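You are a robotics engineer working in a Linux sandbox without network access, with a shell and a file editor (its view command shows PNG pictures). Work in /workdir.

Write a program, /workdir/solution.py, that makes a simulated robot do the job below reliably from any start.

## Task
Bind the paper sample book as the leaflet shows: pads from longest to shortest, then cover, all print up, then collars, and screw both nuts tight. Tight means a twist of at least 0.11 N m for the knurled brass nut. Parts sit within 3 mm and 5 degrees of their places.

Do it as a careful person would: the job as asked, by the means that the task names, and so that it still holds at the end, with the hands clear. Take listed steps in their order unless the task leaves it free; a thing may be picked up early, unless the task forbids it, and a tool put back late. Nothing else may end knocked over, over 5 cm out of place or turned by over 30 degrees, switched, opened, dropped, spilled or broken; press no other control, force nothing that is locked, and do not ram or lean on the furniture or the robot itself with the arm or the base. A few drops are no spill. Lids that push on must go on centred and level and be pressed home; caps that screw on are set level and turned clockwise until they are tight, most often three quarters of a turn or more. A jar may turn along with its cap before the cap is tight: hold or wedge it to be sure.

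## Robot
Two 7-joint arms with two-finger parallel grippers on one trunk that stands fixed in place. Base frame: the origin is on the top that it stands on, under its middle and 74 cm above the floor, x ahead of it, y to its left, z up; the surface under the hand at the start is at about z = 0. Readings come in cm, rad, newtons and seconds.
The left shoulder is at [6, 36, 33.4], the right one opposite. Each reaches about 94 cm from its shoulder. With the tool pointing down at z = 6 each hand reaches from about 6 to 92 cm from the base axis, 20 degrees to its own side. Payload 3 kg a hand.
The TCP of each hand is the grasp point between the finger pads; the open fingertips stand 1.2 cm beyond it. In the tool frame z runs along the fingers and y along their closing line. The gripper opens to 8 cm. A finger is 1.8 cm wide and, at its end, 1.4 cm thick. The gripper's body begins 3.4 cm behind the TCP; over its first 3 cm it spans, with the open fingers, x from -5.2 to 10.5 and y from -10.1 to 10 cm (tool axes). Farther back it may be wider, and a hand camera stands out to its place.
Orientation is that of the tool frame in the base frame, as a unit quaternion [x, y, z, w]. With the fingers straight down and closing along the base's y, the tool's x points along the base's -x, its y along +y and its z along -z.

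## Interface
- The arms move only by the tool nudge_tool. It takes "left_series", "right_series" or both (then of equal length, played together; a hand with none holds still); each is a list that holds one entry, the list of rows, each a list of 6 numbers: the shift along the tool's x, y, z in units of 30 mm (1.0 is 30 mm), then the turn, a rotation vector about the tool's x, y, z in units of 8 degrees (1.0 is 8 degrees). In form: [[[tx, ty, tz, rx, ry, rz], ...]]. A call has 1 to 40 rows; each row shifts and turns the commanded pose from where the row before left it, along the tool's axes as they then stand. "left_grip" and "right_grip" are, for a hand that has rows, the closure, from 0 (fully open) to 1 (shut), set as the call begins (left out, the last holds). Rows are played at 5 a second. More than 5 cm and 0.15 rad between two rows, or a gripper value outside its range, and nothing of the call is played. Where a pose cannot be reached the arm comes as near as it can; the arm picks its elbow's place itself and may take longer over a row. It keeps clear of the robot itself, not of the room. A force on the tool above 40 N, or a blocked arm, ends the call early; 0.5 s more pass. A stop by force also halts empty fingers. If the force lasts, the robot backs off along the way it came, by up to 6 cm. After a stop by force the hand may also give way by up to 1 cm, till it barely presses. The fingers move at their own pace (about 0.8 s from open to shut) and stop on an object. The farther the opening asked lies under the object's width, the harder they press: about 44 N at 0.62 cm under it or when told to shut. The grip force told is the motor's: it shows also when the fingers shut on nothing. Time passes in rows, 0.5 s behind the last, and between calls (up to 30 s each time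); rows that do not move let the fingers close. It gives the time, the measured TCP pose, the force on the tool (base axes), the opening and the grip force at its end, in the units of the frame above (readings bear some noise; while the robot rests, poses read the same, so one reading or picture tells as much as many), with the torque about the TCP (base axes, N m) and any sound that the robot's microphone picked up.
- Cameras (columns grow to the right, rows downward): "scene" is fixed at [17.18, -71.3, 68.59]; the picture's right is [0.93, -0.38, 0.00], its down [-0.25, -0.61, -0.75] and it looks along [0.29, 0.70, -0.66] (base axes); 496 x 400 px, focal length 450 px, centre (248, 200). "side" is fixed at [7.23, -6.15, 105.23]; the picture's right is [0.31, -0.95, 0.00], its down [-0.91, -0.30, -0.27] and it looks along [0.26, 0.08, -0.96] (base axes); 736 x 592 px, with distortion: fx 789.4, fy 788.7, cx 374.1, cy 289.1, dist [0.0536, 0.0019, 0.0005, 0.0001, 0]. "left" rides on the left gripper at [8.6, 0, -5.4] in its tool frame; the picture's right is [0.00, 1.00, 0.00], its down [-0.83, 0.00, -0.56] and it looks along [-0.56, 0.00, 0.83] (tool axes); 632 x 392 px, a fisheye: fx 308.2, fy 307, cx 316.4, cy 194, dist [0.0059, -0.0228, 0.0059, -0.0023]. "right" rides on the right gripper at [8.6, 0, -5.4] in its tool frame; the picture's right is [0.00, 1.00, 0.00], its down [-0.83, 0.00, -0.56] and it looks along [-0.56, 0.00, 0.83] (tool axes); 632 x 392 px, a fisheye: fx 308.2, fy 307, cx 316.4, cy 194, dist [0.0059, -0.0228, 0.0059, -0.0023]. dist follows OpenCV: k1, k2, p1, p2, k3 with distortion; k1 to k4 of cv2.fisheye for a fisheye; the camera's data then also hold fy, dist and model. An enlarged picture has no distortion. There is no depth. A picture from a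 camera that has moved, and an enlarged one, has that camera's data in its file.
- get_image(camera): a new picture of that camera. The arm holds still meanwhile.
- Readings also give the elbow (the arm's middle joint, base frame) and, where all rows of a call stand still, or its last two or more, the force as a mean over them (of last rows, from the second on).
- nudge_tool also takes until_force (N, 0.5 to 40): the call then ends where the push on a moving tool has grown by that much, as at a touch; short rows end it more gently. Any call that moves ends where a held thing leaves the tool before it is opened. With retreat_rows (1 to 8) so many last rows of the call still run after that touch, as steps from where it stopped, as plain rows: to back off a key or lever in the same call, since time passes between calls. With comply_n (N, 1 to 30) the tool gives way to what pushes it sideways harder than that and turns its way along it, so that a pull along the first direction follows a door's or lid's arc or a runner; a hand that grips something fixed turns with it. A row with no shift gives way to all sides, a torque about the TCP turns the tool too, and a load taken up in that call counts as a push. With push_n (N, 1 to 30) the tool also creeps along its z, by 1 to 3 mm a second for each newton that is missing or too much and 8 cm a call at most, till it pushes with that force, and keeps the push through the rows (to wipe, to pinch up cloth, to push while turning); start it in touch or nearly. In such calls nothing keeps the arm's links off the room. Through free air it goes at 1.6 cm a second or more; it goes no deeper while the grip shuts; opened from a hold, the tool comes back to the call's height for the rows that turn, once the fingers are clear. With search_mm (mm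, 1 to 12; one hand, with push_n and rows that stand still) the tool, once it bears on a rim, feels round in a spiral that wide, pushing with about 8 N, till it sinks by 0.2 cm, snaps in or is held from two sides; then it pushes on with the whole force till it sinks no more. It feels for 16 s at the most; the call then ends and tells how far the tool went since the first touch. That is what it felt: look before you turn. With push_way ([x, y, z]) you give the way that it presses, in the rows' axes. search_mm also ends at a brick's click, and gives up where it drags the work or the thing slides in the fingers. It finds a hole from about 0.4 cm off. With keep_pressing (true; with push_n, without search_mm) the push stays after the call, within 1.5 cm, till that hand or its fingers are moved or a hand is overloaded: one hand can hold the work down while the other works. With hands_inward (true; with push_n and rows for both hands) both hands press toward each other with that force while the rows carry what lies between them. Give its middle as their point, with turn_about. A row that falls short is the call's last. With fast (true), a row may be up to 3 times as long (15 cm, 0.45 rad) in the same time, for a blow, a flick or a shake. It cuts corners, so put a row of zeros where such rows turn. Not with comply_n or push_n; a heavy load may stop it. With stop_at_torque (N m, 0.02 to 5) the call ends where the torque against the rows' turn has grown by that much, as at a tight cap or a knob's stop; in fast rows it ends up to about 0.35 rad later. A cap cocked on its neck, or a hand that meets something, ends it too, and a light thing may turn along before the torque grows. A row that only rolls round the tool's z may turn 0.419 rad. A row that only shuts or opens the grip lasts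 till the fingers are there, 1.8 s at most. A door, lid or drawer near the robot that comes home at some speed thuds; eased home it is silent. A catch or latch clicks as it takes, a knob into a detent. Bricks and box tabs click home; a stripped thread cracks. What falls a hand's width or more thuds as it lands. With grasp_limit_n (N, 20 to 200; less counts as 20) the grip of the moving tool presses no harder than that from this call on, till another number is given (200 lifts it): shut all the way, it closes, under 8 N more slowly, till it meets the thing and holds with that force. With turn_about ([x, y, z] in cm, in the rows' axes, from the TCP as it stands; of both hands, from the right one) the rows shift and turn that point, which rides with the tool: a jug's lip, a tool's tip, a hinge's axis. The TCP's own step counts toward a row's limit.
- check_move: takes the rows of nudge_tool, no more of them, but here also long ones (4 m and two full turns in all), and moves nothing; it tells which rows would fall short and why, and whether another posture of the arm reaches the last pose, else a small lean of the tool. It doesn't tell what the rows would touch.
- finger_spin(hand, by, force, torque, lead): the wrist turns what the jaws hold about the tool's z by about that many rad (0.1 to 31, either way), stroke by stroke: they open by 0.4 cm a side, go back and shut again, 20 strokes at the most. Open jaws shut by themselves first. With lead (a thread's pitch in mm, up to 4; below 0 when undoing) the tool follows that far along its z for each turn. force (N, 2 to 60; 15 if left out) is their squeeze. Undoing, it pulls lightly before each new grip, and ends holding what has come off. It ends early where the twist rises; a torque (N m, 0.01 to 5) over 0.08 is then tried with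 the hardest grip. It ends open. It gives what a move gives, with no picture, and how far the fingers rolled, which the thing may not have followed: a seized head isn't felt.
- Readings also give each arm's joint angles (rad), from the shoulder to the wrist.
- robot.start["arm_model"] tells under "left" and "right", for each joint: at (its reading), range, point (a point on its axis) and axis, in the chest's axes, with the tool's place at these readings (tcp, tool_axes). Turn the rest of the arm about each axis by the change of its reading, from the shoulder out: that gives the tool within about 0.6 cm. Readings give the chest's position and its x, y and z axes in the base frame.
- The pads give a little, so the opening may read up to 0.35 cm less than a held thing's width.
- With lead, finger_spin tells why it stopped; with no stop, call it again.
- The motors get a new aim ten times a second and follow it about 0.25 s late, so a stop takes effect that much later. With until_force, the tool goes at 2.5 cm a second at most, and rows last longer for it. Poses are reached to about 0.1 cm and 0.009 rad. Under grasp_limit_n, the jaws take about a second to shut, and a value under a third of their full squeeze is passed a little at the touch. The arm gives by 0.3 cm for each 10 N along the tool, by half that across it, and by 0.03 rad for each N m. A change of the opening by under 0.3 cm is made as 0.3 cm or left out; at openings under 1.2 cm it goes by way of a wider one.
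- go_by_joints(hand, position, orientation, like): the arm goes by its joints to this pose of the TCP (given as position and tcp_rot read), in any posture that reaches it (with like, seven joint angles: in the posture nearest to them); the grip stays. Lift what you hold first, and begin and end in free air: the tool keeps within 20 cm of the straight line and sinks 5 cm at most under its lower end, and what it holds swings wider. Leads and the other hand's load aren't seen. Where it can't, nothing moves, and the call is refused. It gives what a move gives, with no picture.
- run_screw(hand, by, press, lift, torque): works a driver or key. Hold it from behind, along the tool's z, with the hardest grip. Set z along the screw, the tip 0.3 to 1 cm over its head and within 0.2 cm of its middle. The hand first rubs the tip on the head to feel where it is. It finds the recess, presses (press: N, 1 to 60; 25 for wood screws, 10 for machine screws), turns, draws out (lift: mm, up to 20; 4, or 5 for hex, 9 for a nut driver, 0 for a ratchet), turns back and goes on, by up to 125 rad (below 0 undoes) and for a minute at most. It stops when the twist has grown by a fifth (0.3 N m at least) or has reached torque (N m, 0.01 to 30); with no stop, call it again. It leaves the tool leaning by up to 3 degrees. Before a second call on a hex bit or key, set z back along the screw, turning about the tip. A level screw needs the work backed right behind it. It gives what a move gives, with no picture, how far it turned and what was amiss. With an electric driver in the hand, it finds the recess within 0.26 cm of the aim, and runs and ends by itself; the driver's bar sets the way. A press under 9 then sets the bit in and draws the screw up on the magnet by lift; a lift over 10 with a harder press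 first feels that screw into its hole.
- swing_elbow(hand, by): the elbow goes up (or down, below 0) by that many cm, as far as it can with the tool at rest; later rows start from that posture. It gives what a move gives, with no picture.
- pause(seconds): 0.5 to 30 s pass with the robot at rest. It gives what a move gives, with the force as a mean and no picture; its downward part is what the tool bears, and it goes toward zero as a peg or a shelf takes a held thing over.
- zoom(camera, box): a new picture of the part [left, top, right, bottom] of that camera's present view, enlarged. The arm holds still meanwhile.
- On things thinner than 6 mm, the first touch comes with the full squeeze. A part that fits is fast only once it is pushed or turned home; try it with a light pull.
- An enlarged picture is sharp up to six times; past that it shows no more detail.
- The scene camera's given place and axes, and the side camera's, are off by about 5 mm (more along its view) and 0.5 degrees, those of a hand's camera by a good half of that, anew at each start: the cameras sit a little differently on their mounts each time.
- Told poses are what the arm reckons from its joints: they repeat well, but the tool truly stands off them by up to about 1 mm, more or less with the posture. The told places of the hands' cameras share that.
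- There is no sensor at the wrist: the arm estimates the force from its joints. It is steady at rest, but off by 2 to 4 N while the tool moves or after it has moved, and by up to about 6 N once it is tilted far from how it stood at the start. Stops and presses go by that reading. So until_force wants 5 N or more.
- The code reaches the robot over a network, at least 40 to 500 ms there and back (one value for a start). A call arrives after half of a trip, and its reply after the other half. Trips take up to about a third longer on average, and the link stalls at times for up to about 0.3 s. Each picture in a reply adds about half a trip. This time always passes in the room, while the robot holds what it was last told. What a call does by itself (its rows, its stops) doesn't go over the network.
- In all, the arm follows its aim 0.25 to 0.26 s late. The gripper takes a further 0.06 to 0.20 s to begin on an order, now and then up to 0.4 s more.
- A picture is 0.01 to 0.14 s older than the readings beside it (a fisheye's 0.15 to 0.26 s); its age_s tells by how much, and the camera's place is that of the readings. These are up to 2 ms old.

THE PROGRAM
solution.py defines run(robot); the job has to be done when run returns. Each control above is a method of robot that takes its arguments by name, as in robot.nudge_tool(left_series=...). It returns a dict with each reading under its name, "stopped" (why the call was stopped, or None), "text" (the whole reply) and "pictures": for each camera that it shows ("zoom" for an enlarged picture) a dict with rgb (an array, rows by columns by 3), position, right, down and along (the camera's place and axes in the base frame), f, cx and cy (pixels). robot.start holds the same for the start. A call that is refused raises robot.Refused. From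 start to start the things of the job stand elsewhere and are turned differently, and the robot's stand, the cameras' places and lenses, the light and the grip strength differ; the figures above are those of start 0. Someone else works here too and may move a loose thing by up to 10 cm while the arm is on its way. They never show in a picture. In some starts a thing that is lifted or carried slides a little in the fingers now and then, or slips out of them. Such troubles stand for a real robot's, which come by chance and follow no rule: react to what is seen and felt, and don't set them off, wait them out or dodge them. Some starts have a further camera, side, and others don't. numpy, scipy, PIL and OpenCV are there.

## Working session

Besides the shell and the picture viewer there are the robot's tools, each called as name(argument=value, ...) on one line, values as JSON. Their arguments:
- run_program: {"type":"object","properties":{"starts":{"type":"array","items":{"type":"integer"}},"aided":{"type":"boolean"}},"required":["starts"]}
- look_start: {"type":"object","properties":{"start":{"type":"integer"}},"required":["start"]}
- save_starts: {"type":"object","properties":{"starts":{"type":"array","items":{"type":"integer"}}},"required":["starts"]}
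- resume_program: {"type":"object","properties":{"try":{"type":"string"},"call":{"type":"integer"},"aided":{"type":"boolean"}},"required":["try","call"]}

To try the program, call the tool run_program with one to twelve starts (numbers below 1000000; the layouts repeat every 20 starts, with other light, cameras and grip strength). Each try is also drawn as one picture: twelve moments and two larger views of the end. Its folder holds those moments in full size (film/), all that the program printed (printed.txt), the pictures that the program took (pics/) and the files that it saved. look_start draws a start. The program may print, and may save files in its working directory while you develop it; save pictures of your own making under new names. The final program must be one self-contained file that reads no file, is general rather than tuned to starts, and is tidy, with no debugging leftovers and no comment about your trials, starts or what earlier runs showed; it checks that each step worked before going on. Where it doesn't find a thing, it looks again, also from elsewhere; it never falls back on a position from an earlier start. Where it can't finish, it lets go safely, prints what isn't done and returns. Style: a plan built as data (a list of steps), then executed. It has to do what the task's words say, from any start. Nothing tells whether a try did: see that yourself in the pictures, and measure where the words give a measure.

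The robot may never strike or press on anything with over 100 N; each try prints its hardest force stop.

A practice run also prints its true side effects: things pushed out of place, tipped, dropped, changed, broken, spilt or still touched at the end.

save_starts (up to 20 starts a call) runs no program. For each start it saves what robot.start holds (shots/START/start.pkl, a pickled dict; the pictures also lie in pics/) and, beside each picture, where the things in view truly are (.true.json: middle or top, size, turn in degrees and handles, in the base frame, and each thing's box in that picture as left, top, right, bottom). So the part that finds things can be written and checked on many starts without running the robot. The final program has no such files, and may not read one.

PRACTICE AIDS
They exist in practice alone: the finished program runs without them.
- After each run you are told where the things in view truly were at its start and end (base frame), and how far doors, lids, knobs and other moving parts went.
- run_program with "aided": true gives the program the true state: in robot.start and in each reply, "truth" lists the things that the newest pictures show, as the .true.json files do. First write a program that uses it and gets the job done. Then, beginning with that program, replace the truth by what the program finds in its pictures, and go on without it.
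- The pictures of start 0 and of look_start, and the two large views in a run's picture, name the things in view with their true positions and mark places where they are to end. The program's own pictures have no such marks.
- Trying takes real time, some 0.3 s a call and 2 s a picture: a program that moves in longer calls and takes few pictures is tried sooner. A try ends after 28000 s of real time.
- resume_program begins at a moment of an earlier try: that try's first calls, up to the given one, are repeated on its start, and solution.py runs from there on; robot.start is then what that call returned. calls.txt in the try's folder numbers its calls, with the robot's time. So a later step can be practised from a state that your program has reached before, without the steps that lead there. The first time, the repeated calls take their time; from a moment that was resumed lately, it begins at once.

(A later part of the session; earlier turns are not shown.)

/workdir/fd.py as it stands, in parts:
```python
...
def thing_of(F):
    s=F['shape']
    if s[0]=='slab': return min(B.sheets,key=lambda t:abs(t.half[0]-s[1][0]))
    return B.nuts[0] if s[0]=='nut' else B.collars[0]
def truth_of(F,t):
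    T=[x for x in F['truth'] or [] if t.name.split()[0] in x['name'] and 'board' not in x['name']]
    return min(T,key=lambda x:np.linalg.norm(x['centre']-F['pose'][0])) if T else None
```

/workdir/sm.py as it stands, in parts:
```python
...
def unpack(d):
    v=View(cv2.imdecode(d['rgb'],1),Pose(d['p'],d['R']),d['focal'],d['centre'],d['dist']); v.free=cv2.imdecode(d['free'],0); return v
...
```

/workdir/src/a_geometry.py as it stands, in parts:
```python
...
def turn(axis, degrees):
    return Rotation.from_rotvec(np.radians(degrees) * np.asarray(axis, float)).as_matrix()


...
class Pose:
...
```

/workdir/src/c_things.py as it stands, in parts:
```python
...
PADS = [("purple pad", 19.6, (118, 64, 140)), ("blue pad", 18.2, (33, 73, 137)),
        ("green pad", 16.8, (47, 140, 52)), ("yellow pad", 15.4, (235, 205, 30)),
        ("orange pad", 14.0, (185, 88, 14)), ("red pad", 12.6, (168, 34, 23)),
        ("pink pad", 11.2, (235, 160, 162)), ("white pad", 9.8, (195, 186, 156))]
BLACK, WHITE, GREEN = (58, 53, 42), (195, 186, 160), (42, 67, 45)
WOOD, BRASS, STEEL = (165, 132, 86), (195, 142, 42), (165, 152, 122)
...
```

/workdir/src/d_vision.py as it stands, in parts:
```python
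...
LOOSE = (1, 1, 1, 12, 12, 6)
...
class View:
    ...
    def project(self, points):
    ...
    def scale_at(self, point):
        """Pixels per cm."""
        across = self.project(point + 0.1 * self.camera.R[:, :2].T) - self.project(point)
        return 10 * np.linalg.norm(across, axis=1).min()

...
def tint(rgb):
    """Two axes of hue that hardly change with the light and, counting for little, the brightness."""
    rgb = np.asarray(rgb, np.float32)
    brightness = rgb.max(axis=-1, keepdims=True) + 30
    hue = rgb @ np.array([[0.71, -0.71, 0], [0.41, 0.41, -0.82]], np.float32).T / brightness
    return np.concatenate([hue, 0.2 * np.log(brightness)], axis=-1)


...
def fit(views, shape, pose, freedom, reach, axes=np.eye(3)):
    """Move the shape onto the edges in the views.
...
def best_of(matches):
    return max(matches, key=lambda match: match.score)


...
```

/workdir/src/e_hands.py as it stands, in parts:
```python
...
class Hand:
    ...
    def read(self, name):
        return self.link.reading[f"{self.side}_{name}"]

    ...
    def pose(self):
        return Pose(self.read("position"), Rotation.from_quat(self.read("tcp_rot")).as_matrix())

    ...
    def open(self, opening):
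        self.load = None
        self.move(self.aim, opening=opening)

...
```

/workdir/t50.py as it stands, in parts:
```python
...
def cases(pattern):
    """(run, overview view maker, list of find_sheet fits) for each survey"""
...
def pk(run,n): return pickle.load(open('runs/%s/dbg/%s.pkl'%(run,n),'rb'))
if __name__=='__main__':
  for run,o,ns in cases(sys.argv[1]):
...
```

run_program(starts=[80,81,85,87,88,89], aided=true)

```text
start 80: the program ran to its end; ended at 788 s after 468 calls; force stops 0; side effects: none; picture: runs/039_start80/film.png
truly, at the start (base frame, cm): back board with posts middle [29.5, 2.0, 3.9], turned -90.0 degrees; purple paper pad middle [32.2, 30.5, 1.9], turned -90.0 degrees; blue paper pad middle [40.8, -26.5, 1.9], turned -90.0 degrees; green paper pad middle [23.6, -26.5, 1.9], turned -90.0 degrees; yellow paper pad middle [49.4, 30.5, 1.9], turned -90.0 degrees; orange paper pad middle [49.4, -26.5, 1.9], turned -90.0 degrees; red paper pad middle [23.6, 30.5, 1.9], turned -90.0 degrees; pink paper pad middle [40.8, 30.5, 1.9], turned -90.0 degrees; white paper pad middle [32.2, -26.5, 1.9], turned -90.0 degrees; front cover middle [45.5, 11.7, 1.8], turned -86.0 degrees; steel collar middle [46.7, -6.5, 1.2], turned -113.0 degrees; steel collar middle [39.5, -5.0, 0.4], turned 124.0 degrees; knurled brass nut middle [49.3, -2.6, 1.5], turned -127.0 degrees; knurled brass nut middle [49.9, 1.1, 1.5], turned 22.0 degrees; sample book leaflet middle [62.6, 2.0, 13.3], turned -90.0 degrees; left pad board middle [36.5, 30.5, 0.8], turned -90.0 degrees
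truly, at the end (base frame, cm): back board with posts middle [29.6, 1.9, 3.9], turned -89.0 degrees; purple paper pad middle [29.5, 2.0, 1.0], turned -89.0 degrees; blue paper pad middle [29.6, 2.7, 1.6], turned -89.0 degrees; green paper pad middle [29.5, 3.4, 2.2], turned -89.0 degrees; yellow paper pad middle [29.5, 4.2, 2.8], turned -89.0 degrees; orange paper pad middle [29.5, 4.9, 3.4], turned -89.0 degrees; red paper pad middle [29.5, 5.6, 4.0], turned -89.0 degrees; pink paper pad middle [33.5, 3.3, 2.9], turned -89.0 degrees; white paper pad middle [32.2, -26.5, 1.9], turned -90.0 degrees; front cover middle [45.5, 11.7, 1.8], turned -86.0 degrees; steel collar middle [46.7, -6.5, 1.2], turned -113.0 degrees; steel collar middle [39.5, -5.0, 0.4], turned 124.0 degrees; knurled brass nut middle [49.3, -2.6, 1.5], turned -127.0 degrees; knurled brass nut middle [49.9, 1.1, 1.5], turned 22.0 degrees; teal t-shirt middle [43.4, -58.0, 3.0], its own corners (two of the hem, then the upper outer ends) [[35.6, -55.9, 0.2], [42.2, -60.9, 0.5], [42.1, -66.6, 0.1], [37.8, -49.1, 0.1]], the middle of its top edge [53.2, -60.5, 0.9], 18% lying open
put on the blue pad: the blue pad slipped out of the fingers
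put on the yellow pad: the yellow pad slipped out of the fingers
put on the pink pad: the pink pad slipped out of the fingers
put on the pink pad: neither hand can get at the pink pad
put on the pink pad: neither hand can get at the pink pad
put on the pink pad: neither hand can get at the pink pad
put on the pink pad: neither hand can get at the pink pad
put on the pink pad: neither hand can get at the pink pad
put on the pink pad: neither hand can get at the pink pad
put on the pink pad: the pink pad is not to be seen lying print up
Not done: put on the pink pad; put on the white pad; put on the cover; put on the first collar; put on the second collar; put on the first nut; put on the second nut; run the first nut down; run the second nut down; tighten the first nut; tighten the second nut

start 81: the program ran to its end; ended at 383 s after 181 calls; force stops 0; side effects: none; picture: runs/039_start81/film.png
truly, at the start (base frame, cm): back board with posts middle [29.5, 2.0, 3.9], turned -90.0 degrees; purple paper pad middle [32.0, 29.0, 1.9], turned -89.0 degrees; blue paper pad middle [41.2, -27.9, 1.9], turned -89.0 degrees; green paper pad middle [24.0, -28.1, 1.9], turned -89.0 degrees; yellow paper pad middle [49.2, 29.1, 1.9], turned -89.0 degrees; orange paper pad middle [49.8, -27.9, 1.9], turned -89.0 degrees; red paper pad middle [23.4, 28.9, 1.9], turned -89.0 degrees; pink paper pad middle [40.6, 29.0, 1.9], turned -89.0 degrees; white paper pad middle [32.6, -28.0, 1.9], turned -89.0 degrees; front cover middle [44.0, 10.5, 1.8], turned -90.0 degrees; steel collar middle [49.3, 14.6, 0.4], turned -59.0 degrees; steel collar middle [40.5, 0.5, 1.2], turned -143.0 degrees; knurled brass nut middle [38.8, -6.1, 0.7], turned 23.0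 degrees; knurled brass nut middle [49.9, -13.3, 0.7], turned -116.0 degrees; sample book leaflet middle [62.7, 0.8, 13.3], turned -89.0 degrees; cover board middle [44.0, 2.0, 0.8], turned -90.0 degrees
truly, at the end (base frame, cm): back board with posts middle [29.5, 2.0, 3.9], turned -90.0 degrees; purple paper pad middle [35.9, 11.4, 0.9], turned -92.0 degrees; blue paper pad middle [41.2, -27.9, 1.9], turned -89.0 degrees; green paper pad middle [24.0, -28.1, 1.9], turned -89.0 degrees; yellow paper pad middle [49.2, 29.1, 1.9], turned -89.0 degrees; orange paper pad middle [49.8, -27.9, 1.9], turned -89.0 degrees; red paper pad middle [23.4, 28.9, 1.9], turned -89.0 degrees; pink paper pad middle [40.6, 29.0, 1.9], turned -89.0 degrees; white paper pad middle [32.6, -28.0, 1.9], turned -89.0 degrees; front cover middle [44.0, 10.5, 1.8], turned -90.0 degrees; steel collar middle [49.3, 14.6, 0.4], turned -59.0 degrees; steel collar middle [40.5, 0.5, 1.2], turned -143.0 degrees; knurled brass nut middle [38.8, -6.1, 0.7], turned 23.0 degrees; knurled brass nut middle [49.9, -13.3, 0.7], turned -116.0 degrees; teal t-shirt middle [43.3, -58.0, 3.0], its own corners (two of the hem, then the upper outer ends) [[35.6, -55.9, 0.2], [42.2, -60.9, 0.5], [42.1, -66.6, 0.1], [37.8, -49.1, 0.1]], the middle of its top edge [53.2, -60.5, 0.9], 18% lying open
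put on the purple pad: the purple pad slipped out of the fingers
put on the purple pad: the purple pad is not to be seen lying print up
put on the purple pad: the purple pad is not to be seen lying print up
put on the purple pad: the purple pad is not to be seen lying print up
put on the purple pad: the purple pad is not to be seen lying print up
put on the purple pad: the purple pad is not to be seen lying print up
put on the purple pad: the purple pad is not to be seen lying print up
put on the purple pad: the purple pad is not to be seen lying print up
Not done: put on the purple pad; put on the blue pad; put on the green pad; put on the yellow pad; put on the orange pad; put on the red pad; put on the pink pad; put on the white pad; put on the cover; put on the first collar; put on the second collar; put on the first nut; put on the second nut; run the first nut down; run the second nut down; tighten the first nut; tighten the second nut

start 85: the program ran to its end; ended at 857 s after 546 calls; force stops 0; side effects: none; picture: runs/039_start85/film.png
truly, at the start (base frame, cm): back board with posts middle [29.8, -4.4, 3.9], turned -87.0 degrees; purple paper pad middle [32.2, 25.5, 1.9], turned -90.0 degrees; blue paper pad middle [40.8, -31.5, 1.9], turned -90.0 degrees; green paper pad middle [23.6, -31.5, 1.9], turned -90.0 degrees; yellow paper pad middle [49.4, 25.5, 1.9], turned -90.0 degrees; orange paper pad middle [49.4, -31.5, 1.9], turned -90.0 degrees; red paper pad middle [23.6, 25.5, 1.9], turned -90.0 degrees; pink paper pad middle [40.8, 25.5, 1.9], turned -90.0 degrees; white paper pad middle [32.2, -31.5, 1.9], turned -90.0 degrees; front cover middle [44.8, 6.1, 1.8], turned -93.0 degrees; steel collar middle [47.0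, -9.2, 1.2], turned -62.0 degrees; steel collar middle [41.1, -5.0, 1.2], turned -103.0 degrees; knurled brass nut middle [40.8, -17.9, 0.7], turned 9.0 degrees; knurled brass nut middle [47.9, -17.6, 0.7], turned 100.0 degrees; sample book leaflet middle [62.6, -3.0, 13.3], turned -90.0 degrees; right pad board middle [36.5, -31.5, 0.8], turned -90.0 degrees
truly, at the end (base frame, cm): back board with posts middle [29.8, -4.5, 3.9], turned -85.0 degrees; purple paper pad middle [29.8, -4.3, 1.0], turned -85.0 degrees; blue paper pad middle [29.7, -3.6, 1.6], turned -85.0 degrees; green paper pad middle [29.6, -2.9, 2.2], turned -85.0 degrees; yellow paper pad middle [29.5, -2.3, 2.8], turned -85.0 degrees; orange paper pad middle [29.5, -1.5, 3.4], turned -85.0 degrees; red paper pad middle [30.2, 7.6, 4.7], turned -84.0 degrees; pink paper pad middle [40.8, 25.5, 1.9], turned -90.0 degrees; white paper pad middle [32.2, -31.5, 1.9], turned -90.0 degrees; front cover middle [44.8, 6.1, 1.8], turned -93.0 degrees; steel collar middle [47.0, -9.2, 1.2], turned -62.0 degrees; steel collar middle [41.1, -5.0, 1.2], turned -103.0 degrees; knurled brass nut middle [40.8, -17.9, 0.7], turned 9.0 degrees; knurled brass nut middle [47.9, -17.6, 0.7], turned 100.0 degrees; teal t-shirt middle [43.4, -63.0, 3.0], its own corners (two of the hem, then the upper outer ends) [[35.6, -60.9, 0.2], [42.2, -65.9, 0.5], [42.1, -71.6, 0.1], [37.8, -54.1, 0.1]], the middle of its top edge [53.2, -65.5, 0.9], 18% lying open
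put on the purple pad: the purple pad slipped out of the fingers
put on the purple pad: the purple pad sticks on the posts
put on the green pad: the green pad slipped out of the fingers
put on the green pad: the green pad slipped out of the fingers
put on the yellow pad: the yellow pad slipped out of the fingers
put on the red pad: the red pad slipped out of the fingers
put on the red pad: the red pad is not to be seen lying print up
put on the red pad: the red pad is not to be seen lying print up
put on the red pad: the red pad is not to be seen lying print up
put on the red pad: the red pad is not to be seen lying print up
put on the red pad: the red pad is not to be seen lying print up
put on the red pad: the red pad is not to be seen lying print up
put on the red pad: the red pad is not to be seen lying print up
Not done: put on the red pad; put on the pink pad; put on the white pad; put on the cover; put on the first collar; put on the second collar; put on the first nut; put on the second nut; run the first nut down; run the second nut down; tighten the first nut; tighten the second nut

start 87: the program ran to its end; ended at 689 s after 361 calls; force stops 0; side effects: none; picture: runs/039_start87/film.png
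truly, at the start (base frame, cm): back board with posts middle [29.5, 2.0, 3.9], turned -90.0 degrees; purple paper pad middle [32.2, 30.5, 1.9], turned -90.0 degrees; blue paper pad middle [40.8, -26.5, 1.9], turned -90.0 degrees; green paper pad middle [23.6, -26.5, 1.9], turned -90.0 degrees; yellow paper pad middle [49.4, 30.5, 1.9], turned -90.0 degrees; orange paper pad middle [49.4, -26.5, 1.9], turned -90.0 degrees; red paper pad middle [23.6, 30.5, 1.9], turned -90.0 degrees; pink paper pad middle [40.8, 30.5, 1.9], turned -90.0 degrees; white paper pad middle [32.2, -26.5, 1.9], turned -90.0 degrees; front cover middle [44.0, 10.5, 1.8], turned -90.0 degrees; steel collar middle [49.8, -2.1, 0.4], turned 172.0 degrees; steel collar middle [40.4, -4.1, 1.2], turned 21.0 degrees; knurled brass nut middle [47.3, -10.5, 1.5], turned 164.0 degrees; knurled brass nut middle [39.0, -12.5, 0.7], turned -130.0 degrees; sample book leaflet middle [62.6, 2.0, 13.3], turned -90.0 degrees; cover board middle [44.0, 2.0, 0.8], turned -90.0 degrees
truly, at the end (base frame, cm): back board with posts middle [29.5, 2.1, 3.9], turned -90.0 degrees; purple paper pad middle [29.4, 2.2, 1.0], turned -90.0 degrees; blue paper pad middle [29.5, 3.0, 1.6], turned -89.0 degrees; green paper pad middle [30.2, 19.0, 4.2], turned -90.0 degrees; yellow paper pad middle [49.4, 30.5, 1.9], turned -90.0 degrees; orange paper pad middle [49.4, -26.5, 1.9], turned -90.0 degrees; red paper pad middle [23.6, 30.5, 1.9], turned -90.0 degrees; pink paper pad middle [40.8, 30.5, 1.9], turned -90.0 degrees; white paper pad middle [32.2, -26.5, 1.9], turned -90.0 degrees; front cover middle [44.0, 10.5, 1.8], turned -90.0 degrees; steel collar middle [49.8, -2.1, 0.4], turned 172.0 degrees;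 steel collar middle [40.4, -4.1, 1.2], turned 21.0 degrees; knurled brass nut middle [47.3, -10.5, 1.5], turned 164.0 degrees; knurled brass nut middle [39.1, -12.5, 0.7], turned -130.0 degrees; teal t-shirt middle [43.4, -58.0, 3.0], its own corners (two of the hem, then the upper outer ends) [[35.6, -55.9, 0.2], [42.2, -60.9, 0.5], [42.1, -66.6, 0.1], [37.8, -49.1, 0.1]], the middle of its top edge [53.2, -60.5, 0.9], 18% lying open
put on the purple pad: the purple pad slipped out of the fingers
put on the blue pad: the blue pad slipped out of the fingers
put on the green pad: the green pad slipped out of the fingers
put on the green pad: the green pad is not to be seen lying print up
put on the green pad: the green pad is not to be seen lying print up
put on the green pad: the green pad is not to be seen lying print up
put on the green pad: the green pad is not to be seen lying print up
put on the green pad: the green pad is not to be seen lying print up
put on the green pad: the green pad is not to be seen lying print up
put on the green pad: the green pad is not to be seen lying print up
Not done: put on the green pad; put on the yellow pad; put on the orange pad; put on the red pad; put on the pink pad; put on the white pad; put on the cover; put on the first collar; put on the second collar; put on the first nut; put on the second nut; run the first nut down; run the second nut down; tighten the first nut; tighten the second nut

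start 88: the program ran to its end; ended at 819 s after 394 calls; force stops 0; side effects: none; picture: runs/039_start88/film.png
truly, at the start (base frame, cm): back board with posts middle [29.5, 2.0, 3.9], turned -90.0 degrees; purple paper pad middle [32.2, 30.5, 1.9], turned -90.0 degrees; blue paper pad middle [40.8, -26.5, 1.9], turned -90.0 degrees; green paper pad middle [23.6, -26.5, 1.9], turned -90.0 degrees; yellow paper pad middle [49.4, 30.5, 1.9], turned -90.0 degrees; orange paper pad middle [49.4, -26.5, 1.9], turned -90.0 degrees; red paper pad middle [23.6, 30.5, 1.9], turned -90.0 degrees; pink paper pad middle [40.8, 30.5, 1.9], turned -90.0 degrees; white paper pad middle [32.2, -26.5, 1.9], turned -90.0 degrees; front cover middle [44.0, 10.5, 1.8], turned -90.0 degrees; steel collar middle [47.1, -10.8, 1.2], turned -109.0 degrees; steel collar middle [49.6, 7.9, 0.4], turned -107.0 degrees; knurled brass nut middle [39.2, 0.2, 0.7], turned 68.0 degrees; knurled brass nut middle [38.9, -11.8, 0.7], turned -88.0 degrees; sample book leaflet middle [62.6, 2.0, 13.3], turned -90.0 degrees; left pad board middle [36.5, 30.5, 0.8], turned -90.0 degrees
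truly, at the end (base frame, cm): back board with posts middle [29.5, 2.1, 3.9], turned -90.0 degrees; purple paper pad middle [29.5, 2.3, 1.0], turned -91.0 degrees; blue paper pad middle [29.6, 3.0, 1.6], turned -90.0 degrees; green paper pad middle [29.5, 3.7, 2.2], turned -91.0 degrees; yellow paper pad middle [29.6, 4.4, 2.8], turned -91.0 degrees; orange paper pad middle [33.3, 2.0, 2.5], turned -91.0 degrees; red paper pad middle [23.6, 30.5, 1.9], turned -90.0 degrees; pink paper pad middle [40.8, 30.5, 1.9], turned -90.0 degrees; white paper pad middle [32.2, -26.5, 1.9], turned -90.0 degrees; front cover middle [44.0, 10.5, 1.8], turned -90.0 degrees; steel collar middle [47.1, -10.8, 1.2], turned -109.0 degrees; steel collar middle [49.6, 7.9, 0.4], turned -107.0 degrees; knurled brass nut middle [39.2, 0.2, 0.7], turned 68.0 degrees; knurled brass nut middle [38.9, -11.8, 0.7], turned -88.0 degrees; teal t-shirt middle [43.4, -58.0, 3.0], its own corners (two of the hem, then the upper outer ends) [[35.6, -55.9, 0.2], [42.2, -60.9, 0.5], [42.1, -66.6, 0.1], [37.8, -49.1, 0.1]], the middle of its top edge [53.2, -60.5, 0.9], 18% lying open
put on the blue pad: the blue pad slipped out of the fingers
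put on the green pad: the green pad slipped out of the fingers
put on the orange pad: the orange pad slipped out of the fingers
put on the orange pad: the orange pad is not to be seen lying print up
put on the orange pad: the orange pad is not to be seen lying print up
put on the orange pad: the orange pad is not to be seen lying print up
put on the orange pad: the orange pad is not to be seen lying print up
put on the orange pad: the orange pad is not to be seen lying print up
put on the orange pad: the orange pad is not to be seen lying print up
put on the orange pad: the orange pad is not to be seen lying print up
Not done: put on the orange pad; put on the red pad; put on the pink pad; put on the white pad; put on the cover; put on the first collar; put on the second collar; put on the first nut; put on the second nut; run the first nut down; run the second nut down; tighten the first nut; tighten the second nut

start 89: the program ran to its end; ended at 756 s after 387 calls; force stops 0; side effects: none; picture: runs/039_start89/film.png
truly, at the start (base frame, cm): back board with posts middle [29.5, 2.0, 3.9], turned -90.0 degrees; purple paper pad middle [32.2, 30.5, 1.9], turned -90.0 degrees; blue paper pad middle [40.8, -26.5, 1.9], turned -90.0 degrees; green paper pad middle [23.6, -26.5, 1.9], turned -90.0 degrees; yellow paper pad middle [49.4, 30.5, 1.9], turned -90.0 degrees; orange paper pad middle [49.4, -26.5, 1.9], turned -90.0 degrees; red paper pad middle [23.6, 30.5, 1.9], turned -90.0 degrees; pink paper pad middle [40.8, 30.5, 1.9], turned -90.0 degrees; white paper pad middle [32.2, -26.5, 1.9], turned -90.0 degrees; front cover middle [45.2, 10.3, 1.8], turned -90.0 degrees; steel collar middle [38.4, -11.1, 0.4], turned -98.0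 degrees; steel collar middle [46.6, -5.4, 1.2], turned 165.0 degrees; knurled brass nut middle [39.6, 1.5, 0.7], turned 142.0 degrees; knurled brass nut middle [48.5, -2.0, 1.5], turned 17.0 degrees; sample book leaflet middle [62.6, 2.0, 13.3], turned -90.0 degrees; cover board middle [45.2, 1.8, 0.8], turned -90.0 degrees
truly, at the end (base frame, cm): back board with posts middle [29.6, 2.1, 3.9], turned -89.0 degrees; purple paper pad middle [29.6, 2.3, 1.0], turned -89.0 degrees; blue paper pad middle [29.6, 3.0, 1.6], turned -89.0 degrees; green paper pad middle [29.8, 3.7, 2.2], turned -88.0 degrees; yellow paper pad middle [29.6, 4.4, 2.8], turned -89.0 degrees; orange paper pad middle [29.6, 5.1, 3.4], turned -89.0 degrees; red paper pad middle [21.3, 12.3, 0.6], turned -99.0 degrees; pink paper pad middle [40.8, 30.5, 1.9], turned -90.0 degrees; white paper pad middle [32.2, -26.5, 1.9], turned -90.0 degrees; front cover middle [45.2, 10.3, 1.8], turned -90.0 degrees; steel collar middle [38.4, -11.1, 0.4], turned -98.0 degrees; steel collar middle [46.6, -5.4, 1.2], turned 165.0 degrees; knurled brass nut middle [39.6, 1.5, 0.7], turned 142.0 degrees; knurled brass nut middle [48.5, -2.0, 1.5], turned 17.0 degrees; teal t-shirt middle [43.4, -58.0, 3.0], its own corners (two of the hem, then the upper outer ends) [[35.6, -55.9, 0.2], [42.2, -60.9, 0.5], [42.1, -66.6, 0.1], [37.8, -49.1, 0.1]], the middle of its top edge [53.2, -60.5, 0.9], 18% lying open
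put on the purple pad: the purple pad slipped out of the fingers
put on the yellow pad: the yellow pad slipped out of the fingers
put on the red pad: the red pad slipped out of the fingers
put on the red pad: the red pad is not to be seen lying print up
put on the red pad: the red pad is not to be seen lying print up
put on the red pad: the red pad is not to be seen lying print up
put on the red pad: the red pad is not to be seen lying print up
put on the red pad: the red pad is not to be seen lying print up
put on the red pad: the red pad is not to be seen lying print up
put on the red pad: the red pad is not to be seen lying print up
Not done: put on the red pad; put on the pink pad; put on the white pad; put on the cover; put on the first collar; put on the second collar; put on the first nut; put on the second nut; run the first nut down; run the second nut down; tighten the first nut; tighten the second nut
```

```bash
cd /workdir; cat > lastviews.py <<'EOF'
import sys,glob,re,cv2,numpy as np
# last N find_sheet overlays' newest view, plus end film
rows=[]
for run in sys.argv[1:]:
    d=glob.glob('runs/%s'%run)[0]; L=open(d+'/log.txt').read().splitlines()
    i=max(k for k,l in enumerate(L) if 'TESTDROP' in l or 'slipped' in l)
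    ns=[re.match(r'\s+fit(\d+)',l).group(1) for l in L[i:] if 'match_sheet<find_sheet' in l][:3]
    import pickle
    ims=[]
    for n in ns:
        im=cv2.imread(glob.glob(d+'/dbg/%s_*.jpg'%n)[0]); im=im[:,:632]; ims.append(cv2.resize(im,(400,248)))
    while len(ims)<3: ims.append(ims[-1]*0)
    f=cv2.imread(sorted(glob.glob(d+'/film/*.png'))[-1])[110:290,170:460]; ims.append(cv2.resize(f,(400,248)))
    rows.append(np.hstack(ims))
cv2.imwrite('/tmp/a.jpg',np.vstack(rows))
EOF
python3 lastviews.py 039_start80 039_start81 039_start85 039_start87 039_start88 039_start89; for s in 80 81 85 87 88 89; do echo == $s; grep -E "TESTDROP|match_sheet<|way_out|lay_flat|^  grasp.*None" runs/039_start$s/log.txt | tac | awk '/TESTDROP/{print; exit} {print}' | tac | head -6 | sed -E 's/match_sheet<find_sheet<add_sheet//' | cut -c1-130; done
```

```text
== 80
!! TESTDROP pink pad side [33.34 3.34 8.89]
  fit090  s0.33 [28.50 2.42 6.17] y85.1 T53.8 3.9s vs back board w [-1.10 0.52 2.27] y-89 T0
  fit091  s0.87 [33.58 3.30 2.83] y90.8 T59.6 4.9s vs pink paper p [0.08 0.00 -0.07] y-89 T59
  grasp 1.7s left pink pad None
  grasp 7.2s left pink pad None
  grasp 8.9s right pink pad None
== 81
!! TESTDROP purple pad side [32.43 11.72 8.88]
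  fit017  s0.80 [36.13 11.37 0.86] y87.7 T1.8 2.2s vs purple paper [0.23 -0.03 -0.04] y-92 T178
  fit018  s0.62 [35.93 11.33 1.12] y87.6 T0.9 3.4s vs purple paper [0.03 -0.07 0.22] y-92 T178
  fit019  s0.61 [35.92 11.31 1.04] y87.7 T1.7 3.2s vs purple paper [0.02 -0.09 0.14] y-92 T178
  fit022  s0.80 [36.09 11.39 0.86] y87.8 T1.9 0.1s vs purple paper [0.19 -0.01 -0.04] y-92 T178
  fit023  s0.72 [36.00 11.37 0.97] y87.6 T1.5 3.3s vs purple paper [0.10 -0.03 0.07] y-92 T178
== 85
!! TESTDROP red pad posts [30.09 5.46 8.78]
  fit103  s0.26 [31.83 7.73 4.03] y179.5 T4.1 8.5s vs red paper pa [1.63 0.13 -0.67] y-84 T46
  fit104  s0.17 [33.02 11.30 5.80] y-179.6 T7.4 7.4s vs red paper pa [2.82 3.70 1.10] y-84 T46
  fit105  s0.18 [32.26 5.26 6.62] y172.4 T45.8 3.6s vs red paper pa [2.06 -2.34 1.92] y-84 T46
  fit108  s0.22 [31.91 7.86 3.81] y177.9 T1.6 2.0s vs red paper pa [1.71 0.26 -0.89] y-84 T46
  fit109  s0.17 [33.05 9.41 0.59] y-179.2 T9.8 7.4s vs red paper pa [2.85 1.81 -4.11] y-84 T46
== 87
!! TESTDROP green pad posts [30.17 19.08 8.72]
  fit062  s0.30 [30.23 19.50 2.50] y85.5 T15.0 2.0s vs green paper  [0.03 0.50 -1.70] y-90 T22
  fit063  s0.32 [30.42 17.49 3.19] y92.6 T6.7 2.3s vs green paper  [0.22 -1.51 -1.01] y-90 T22
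  fit064  s0.31 [30.54 18.73 1.51] y91.8 T6.5 2.3s vs green paper  [0.34 -0.27 -2.69] y-90 T22
  fit067  s0.27 [30.34 19.63 2.27] y85.5 T14.4 3.0s vs green paper  [0.14 0.63 -1.93] y-90 T22
  fit068  s0.31 [30.41 17.50 3.25] y92.7 T7.0 4.2s vs green paper  [0.21 -1.50 -0.95] y-90 T22
== 88
!! TESTDROP orange pad side [32.98 2.18 8.70]
  fit072  s0.52 [28.68 -8.02 2.04] y0.3 T1.6 2.7s vs green work m [-0.82 -10.02 1.84] y-90 T0
  fit073  s0.35 [28.71 -8.06 1.95] y-179.8 T1.9 5.4s vs green work m [-0.79 -10.06 1.75] y-90 T0
  fit074  s0.36 [29.39 -8.99 1.30] y179.3 T3.5 2.8s vs knurled bras [-9.51 2.81 0.60] y-88 T0
  fit077  s0.47 [28.07 -7.37 3.90] y-2.2 T8.6 3.0s vs back board w [-1.43 -9.47 0.00] y-90 T0
  fit078  s0.32 [29.63 -8.06 1.64] y0.6 T3.4 4.7s vs knurled bras [-9.27 3.74 0.94] y-88 T0
== 89
!! TESTDROP red pad posts [27.08 12.19 8.81]
  fit077  s0.71 [21.39 12.25 0.46] y80.8 T3.8 4.2s vs red paper pa [0.09 -0.05 -0.14] y-99 T176
  fit078  s0.61 [21.36 12.27 0.44] y80.8 T3.2 3.5s vs red paper pa [0.06 -0.03 -0.16] y-99 T176
  fit079  s0.69 [21.30 12.29 0.57] y80.8 T5.1 3.1s vs red paper pa [0.00 -0.01 -0.03] y-99 T176
  fit082  s0.69 [21.41 12.28 0.47] y80.8 T3.9 5.6s vs red paper pa [0.11 -0.02 -0.13] y-99 T176
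  fit083  s0.64 [21.38 12.30 0.45] y80.8 T3.5 3.6s vs red paper pa [0.08 0.00 -0.15] y-99 T176
```

View /tmp/a.jpg

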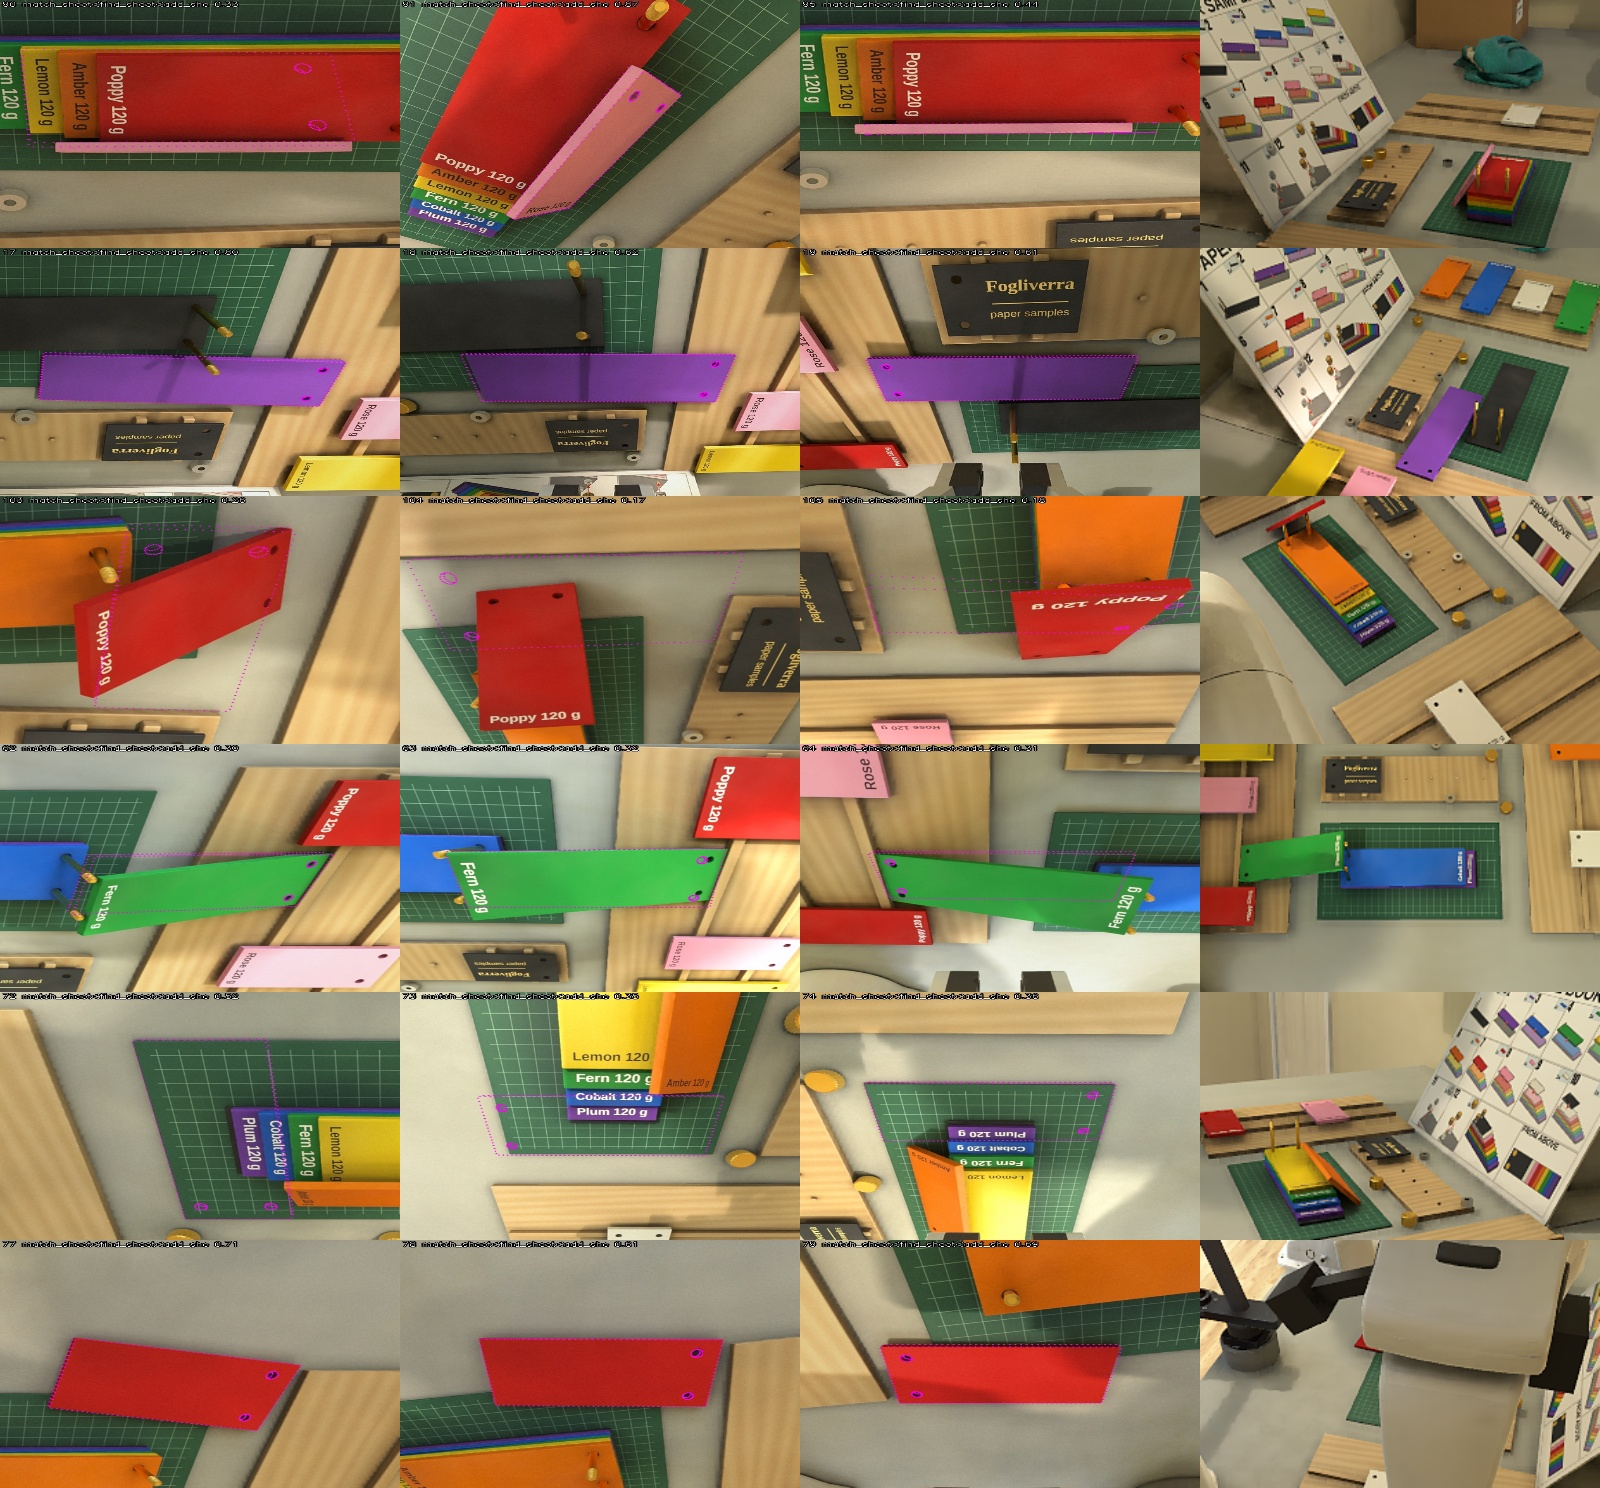

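```bash
cd /workdir; cat > t56.py <<'EOF'
from t50 import *
from scipy.optimize import least_squares
PALETTE=[c for _,_,c in PADS]+[BLACK,GREEN,WOOD]
DIRS=np.array([(np.cos(a),np.sin(a)) for a in np.arange(24)*np.pi/12])
def patch_of(view,thing,near):
    far=[np.square(view.tints-tint(c)).sum(axis=2) for c in (thing.colour,*PALETTE)]
    mask=((far[0]<=np.min(far,axis=0))&(view.free>0)).astype(np.uint8)
    mask=cv2.morphologyEx(mask,cv2.MORPH_OPEN,np.ones((5,5),np.uint8))
    n,labels,stats,cent=cv2.connectedComponentsWithStats(mask)
    if n<2: return None,mask
    s=view.scale_at(near); w=np.minimum(stats[1:,4]/s**2,4*thing.half[0]*thing.half[1])/(1+(np.linalg.norm(cent[1:]-view.project(near),axis=1)/s/6)**2)
    k=1+w.argmax(); return np.argwhere(labels==k)[:,::-1],labels==k
def sil(views,thing,guess):
    P=[patch_of(v,thing,guess.p)[0] for v in views]
    V=[(v,(p@DIRS.T).max(axis=0),v.scale_at(guess.p)) for v,p in zip(views,P) if p is not None]
    pts=thing.corners
    def pose_of(x): return Pose(x[:3],turn(Z,x[3]*10)@turn(Y,x[4]*10)@turn(X,x[5]*10))
    def res(x):
        q=pose_of(x)@pts
        return np.concatenate([((v.project(q)@DIRS.T).max(axis=0)-h)/s for v,h,s in V]+[[min(q[:,2].min(),0)*3]])
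    out=[]
    for yaw,slope,roll in itertools.product((0,60,120),(-25,25),(-30,30)):
        r=least_squares(res,np.r_[guess.p[:2],3,(guess.yaw+yaw)/10,slope/10,roll/10],loss='soft_l1',f_scale=0.15,max_nfev=25)
        p=pose_of(r.x); p=p if p.R[2,2]>0 else p@Pose(R=turn(X,180))
        out.append((r.cost,p))
    out.sort(key=lambda o:o[0]); return out
if __name__=='__main__':
 N=0
 for run,o,ns in cases(sys.argv[1]):
  for n in ns[:3]:
    F=pk(run,n); t=thing_of(F); T=truth_of(F,t)
    if not T: continue
    g=Pose(*F['extra']['poses'][0]); tl=min(T['tilt'],180-T['tilt'])
    if np.linalg.norm((g.p-T['centre'])[:2])>5 or (F['score']>0.7 and tl<3): continue
    if (run,t.name,len(F['views']),tuple(T['centre'])) in globals().setdefault('seen',set()): continue
    seen.add((run,t.name,len(F['views']),tuple(T['centre'])))
    V=[unpack(v) for v in F['views']]; t0=time.time(); S=sil(V,t,g); t1=time.time()
    m=best_of(fit(V,t.shape,p,LOOSE,0.4) for c,p in S[:4]); e=np.linalg.norm(m.pose.p-T['centre']); N+=1
    if e>0.6 or abs(m.pose.tilt-tl)>4 or m.score<0.5 or F['score']<0.5: print(run[2:3],run[-2:],n,t.name[:4],len(V),'T%d'%tl,'old %.2f/%.1f'%(F['score'],np.linalg.norm(F['pose'][0]-T['centre'])),'sil c%.2f/%.1f/%.0f'%(S[0][0],np.linalg.norm(S[0][1].p-T['centre']),S[0][1].tilt),'fit %.2f/%.1f/%.0f %.1fs'%(m.score,e,m.pose.tilt,t1-t0),flush=True)
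 print(N)
EOF
python3 t56.py '038*' & python3 t56.py '039*' > /tmp/o2; wait; cat /tmp/o2
```

```text
8 71 062 gree 1 T28 old 0.30/1.8 sil c0.00/0.4/29 fit 0.87/0.3/28 0.3s
8 71 063 gree 2 T28 old 0.26/0.8 sil c0.05/0.3/29 fit 0.66/0.2/28 0.5s
8 73 116 whit 1 T19 old 0.82/0.2 sil c1.32/13.1/62 fit 0.29/13.2/53 0.4s
8 73 117 whit 2 T19 old 0.56/0.1 sil c7.18/7.2/45 fit 0.17/7.7/46 0.6s
8 75 120 whit 2 T3 old 0.70/0.2 sil c6.15/1.2/10 fit 0.45/0.7/3 0.5s
8 76 135 whit 1 T16 old 0.75/0.1 sil c0.41/14.6/86 fit 0.36/8.8/44 0.3s
8 76 136 whit 2 T16 old 0.64/0.1 sil c4.99/1.8/44 fit 0.37/1.1/35 0.5s
37
9 80 030 blue 2 T31 old 0.34/1.1 sil c0.05/0.1/32 fit 0.69/0.1/31 0.4s
9 80 090 pink 1 T59 old 0.33/6.0 sil c0.00/0.4/60 fit 0.90/2.6/61 0.3s
9 85 057 gree 2 T8 old 0.58/0.1 sil c0.13/0.3/8 fit 0.46/0.2/8 0.5s
9 85 103 red  1 T46 old 0.26/1.8 sil c0.01/0.2/47 fit 0.49/0.4/46 0.3s
9 85 104 red  2 T46 old 0.17/4.8 sil c0.16/0.1/47 fit 0.37/0.0/46 0.5s
9 87 062 gree 1 T22 old 0.30/1.8 sil c0.01/0.7/22 fit 0.77/0.5/21 0.3s
9 87 063 gree 2 T22 old 0.32/1.8 sil c0.12/0.2/22 fit 0.53/0.3/22 0.5s
9 88 045 gree 1 T32 old 0.31/2.3 sil c0.01/0.4/32 fit 0.85/0.4/32 0.3s
9 88 046 gree 2 T32 old 0.24/1.8 sil c0.07/0.2/33 fit 0.58/0.3/33 0.5s
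26
```

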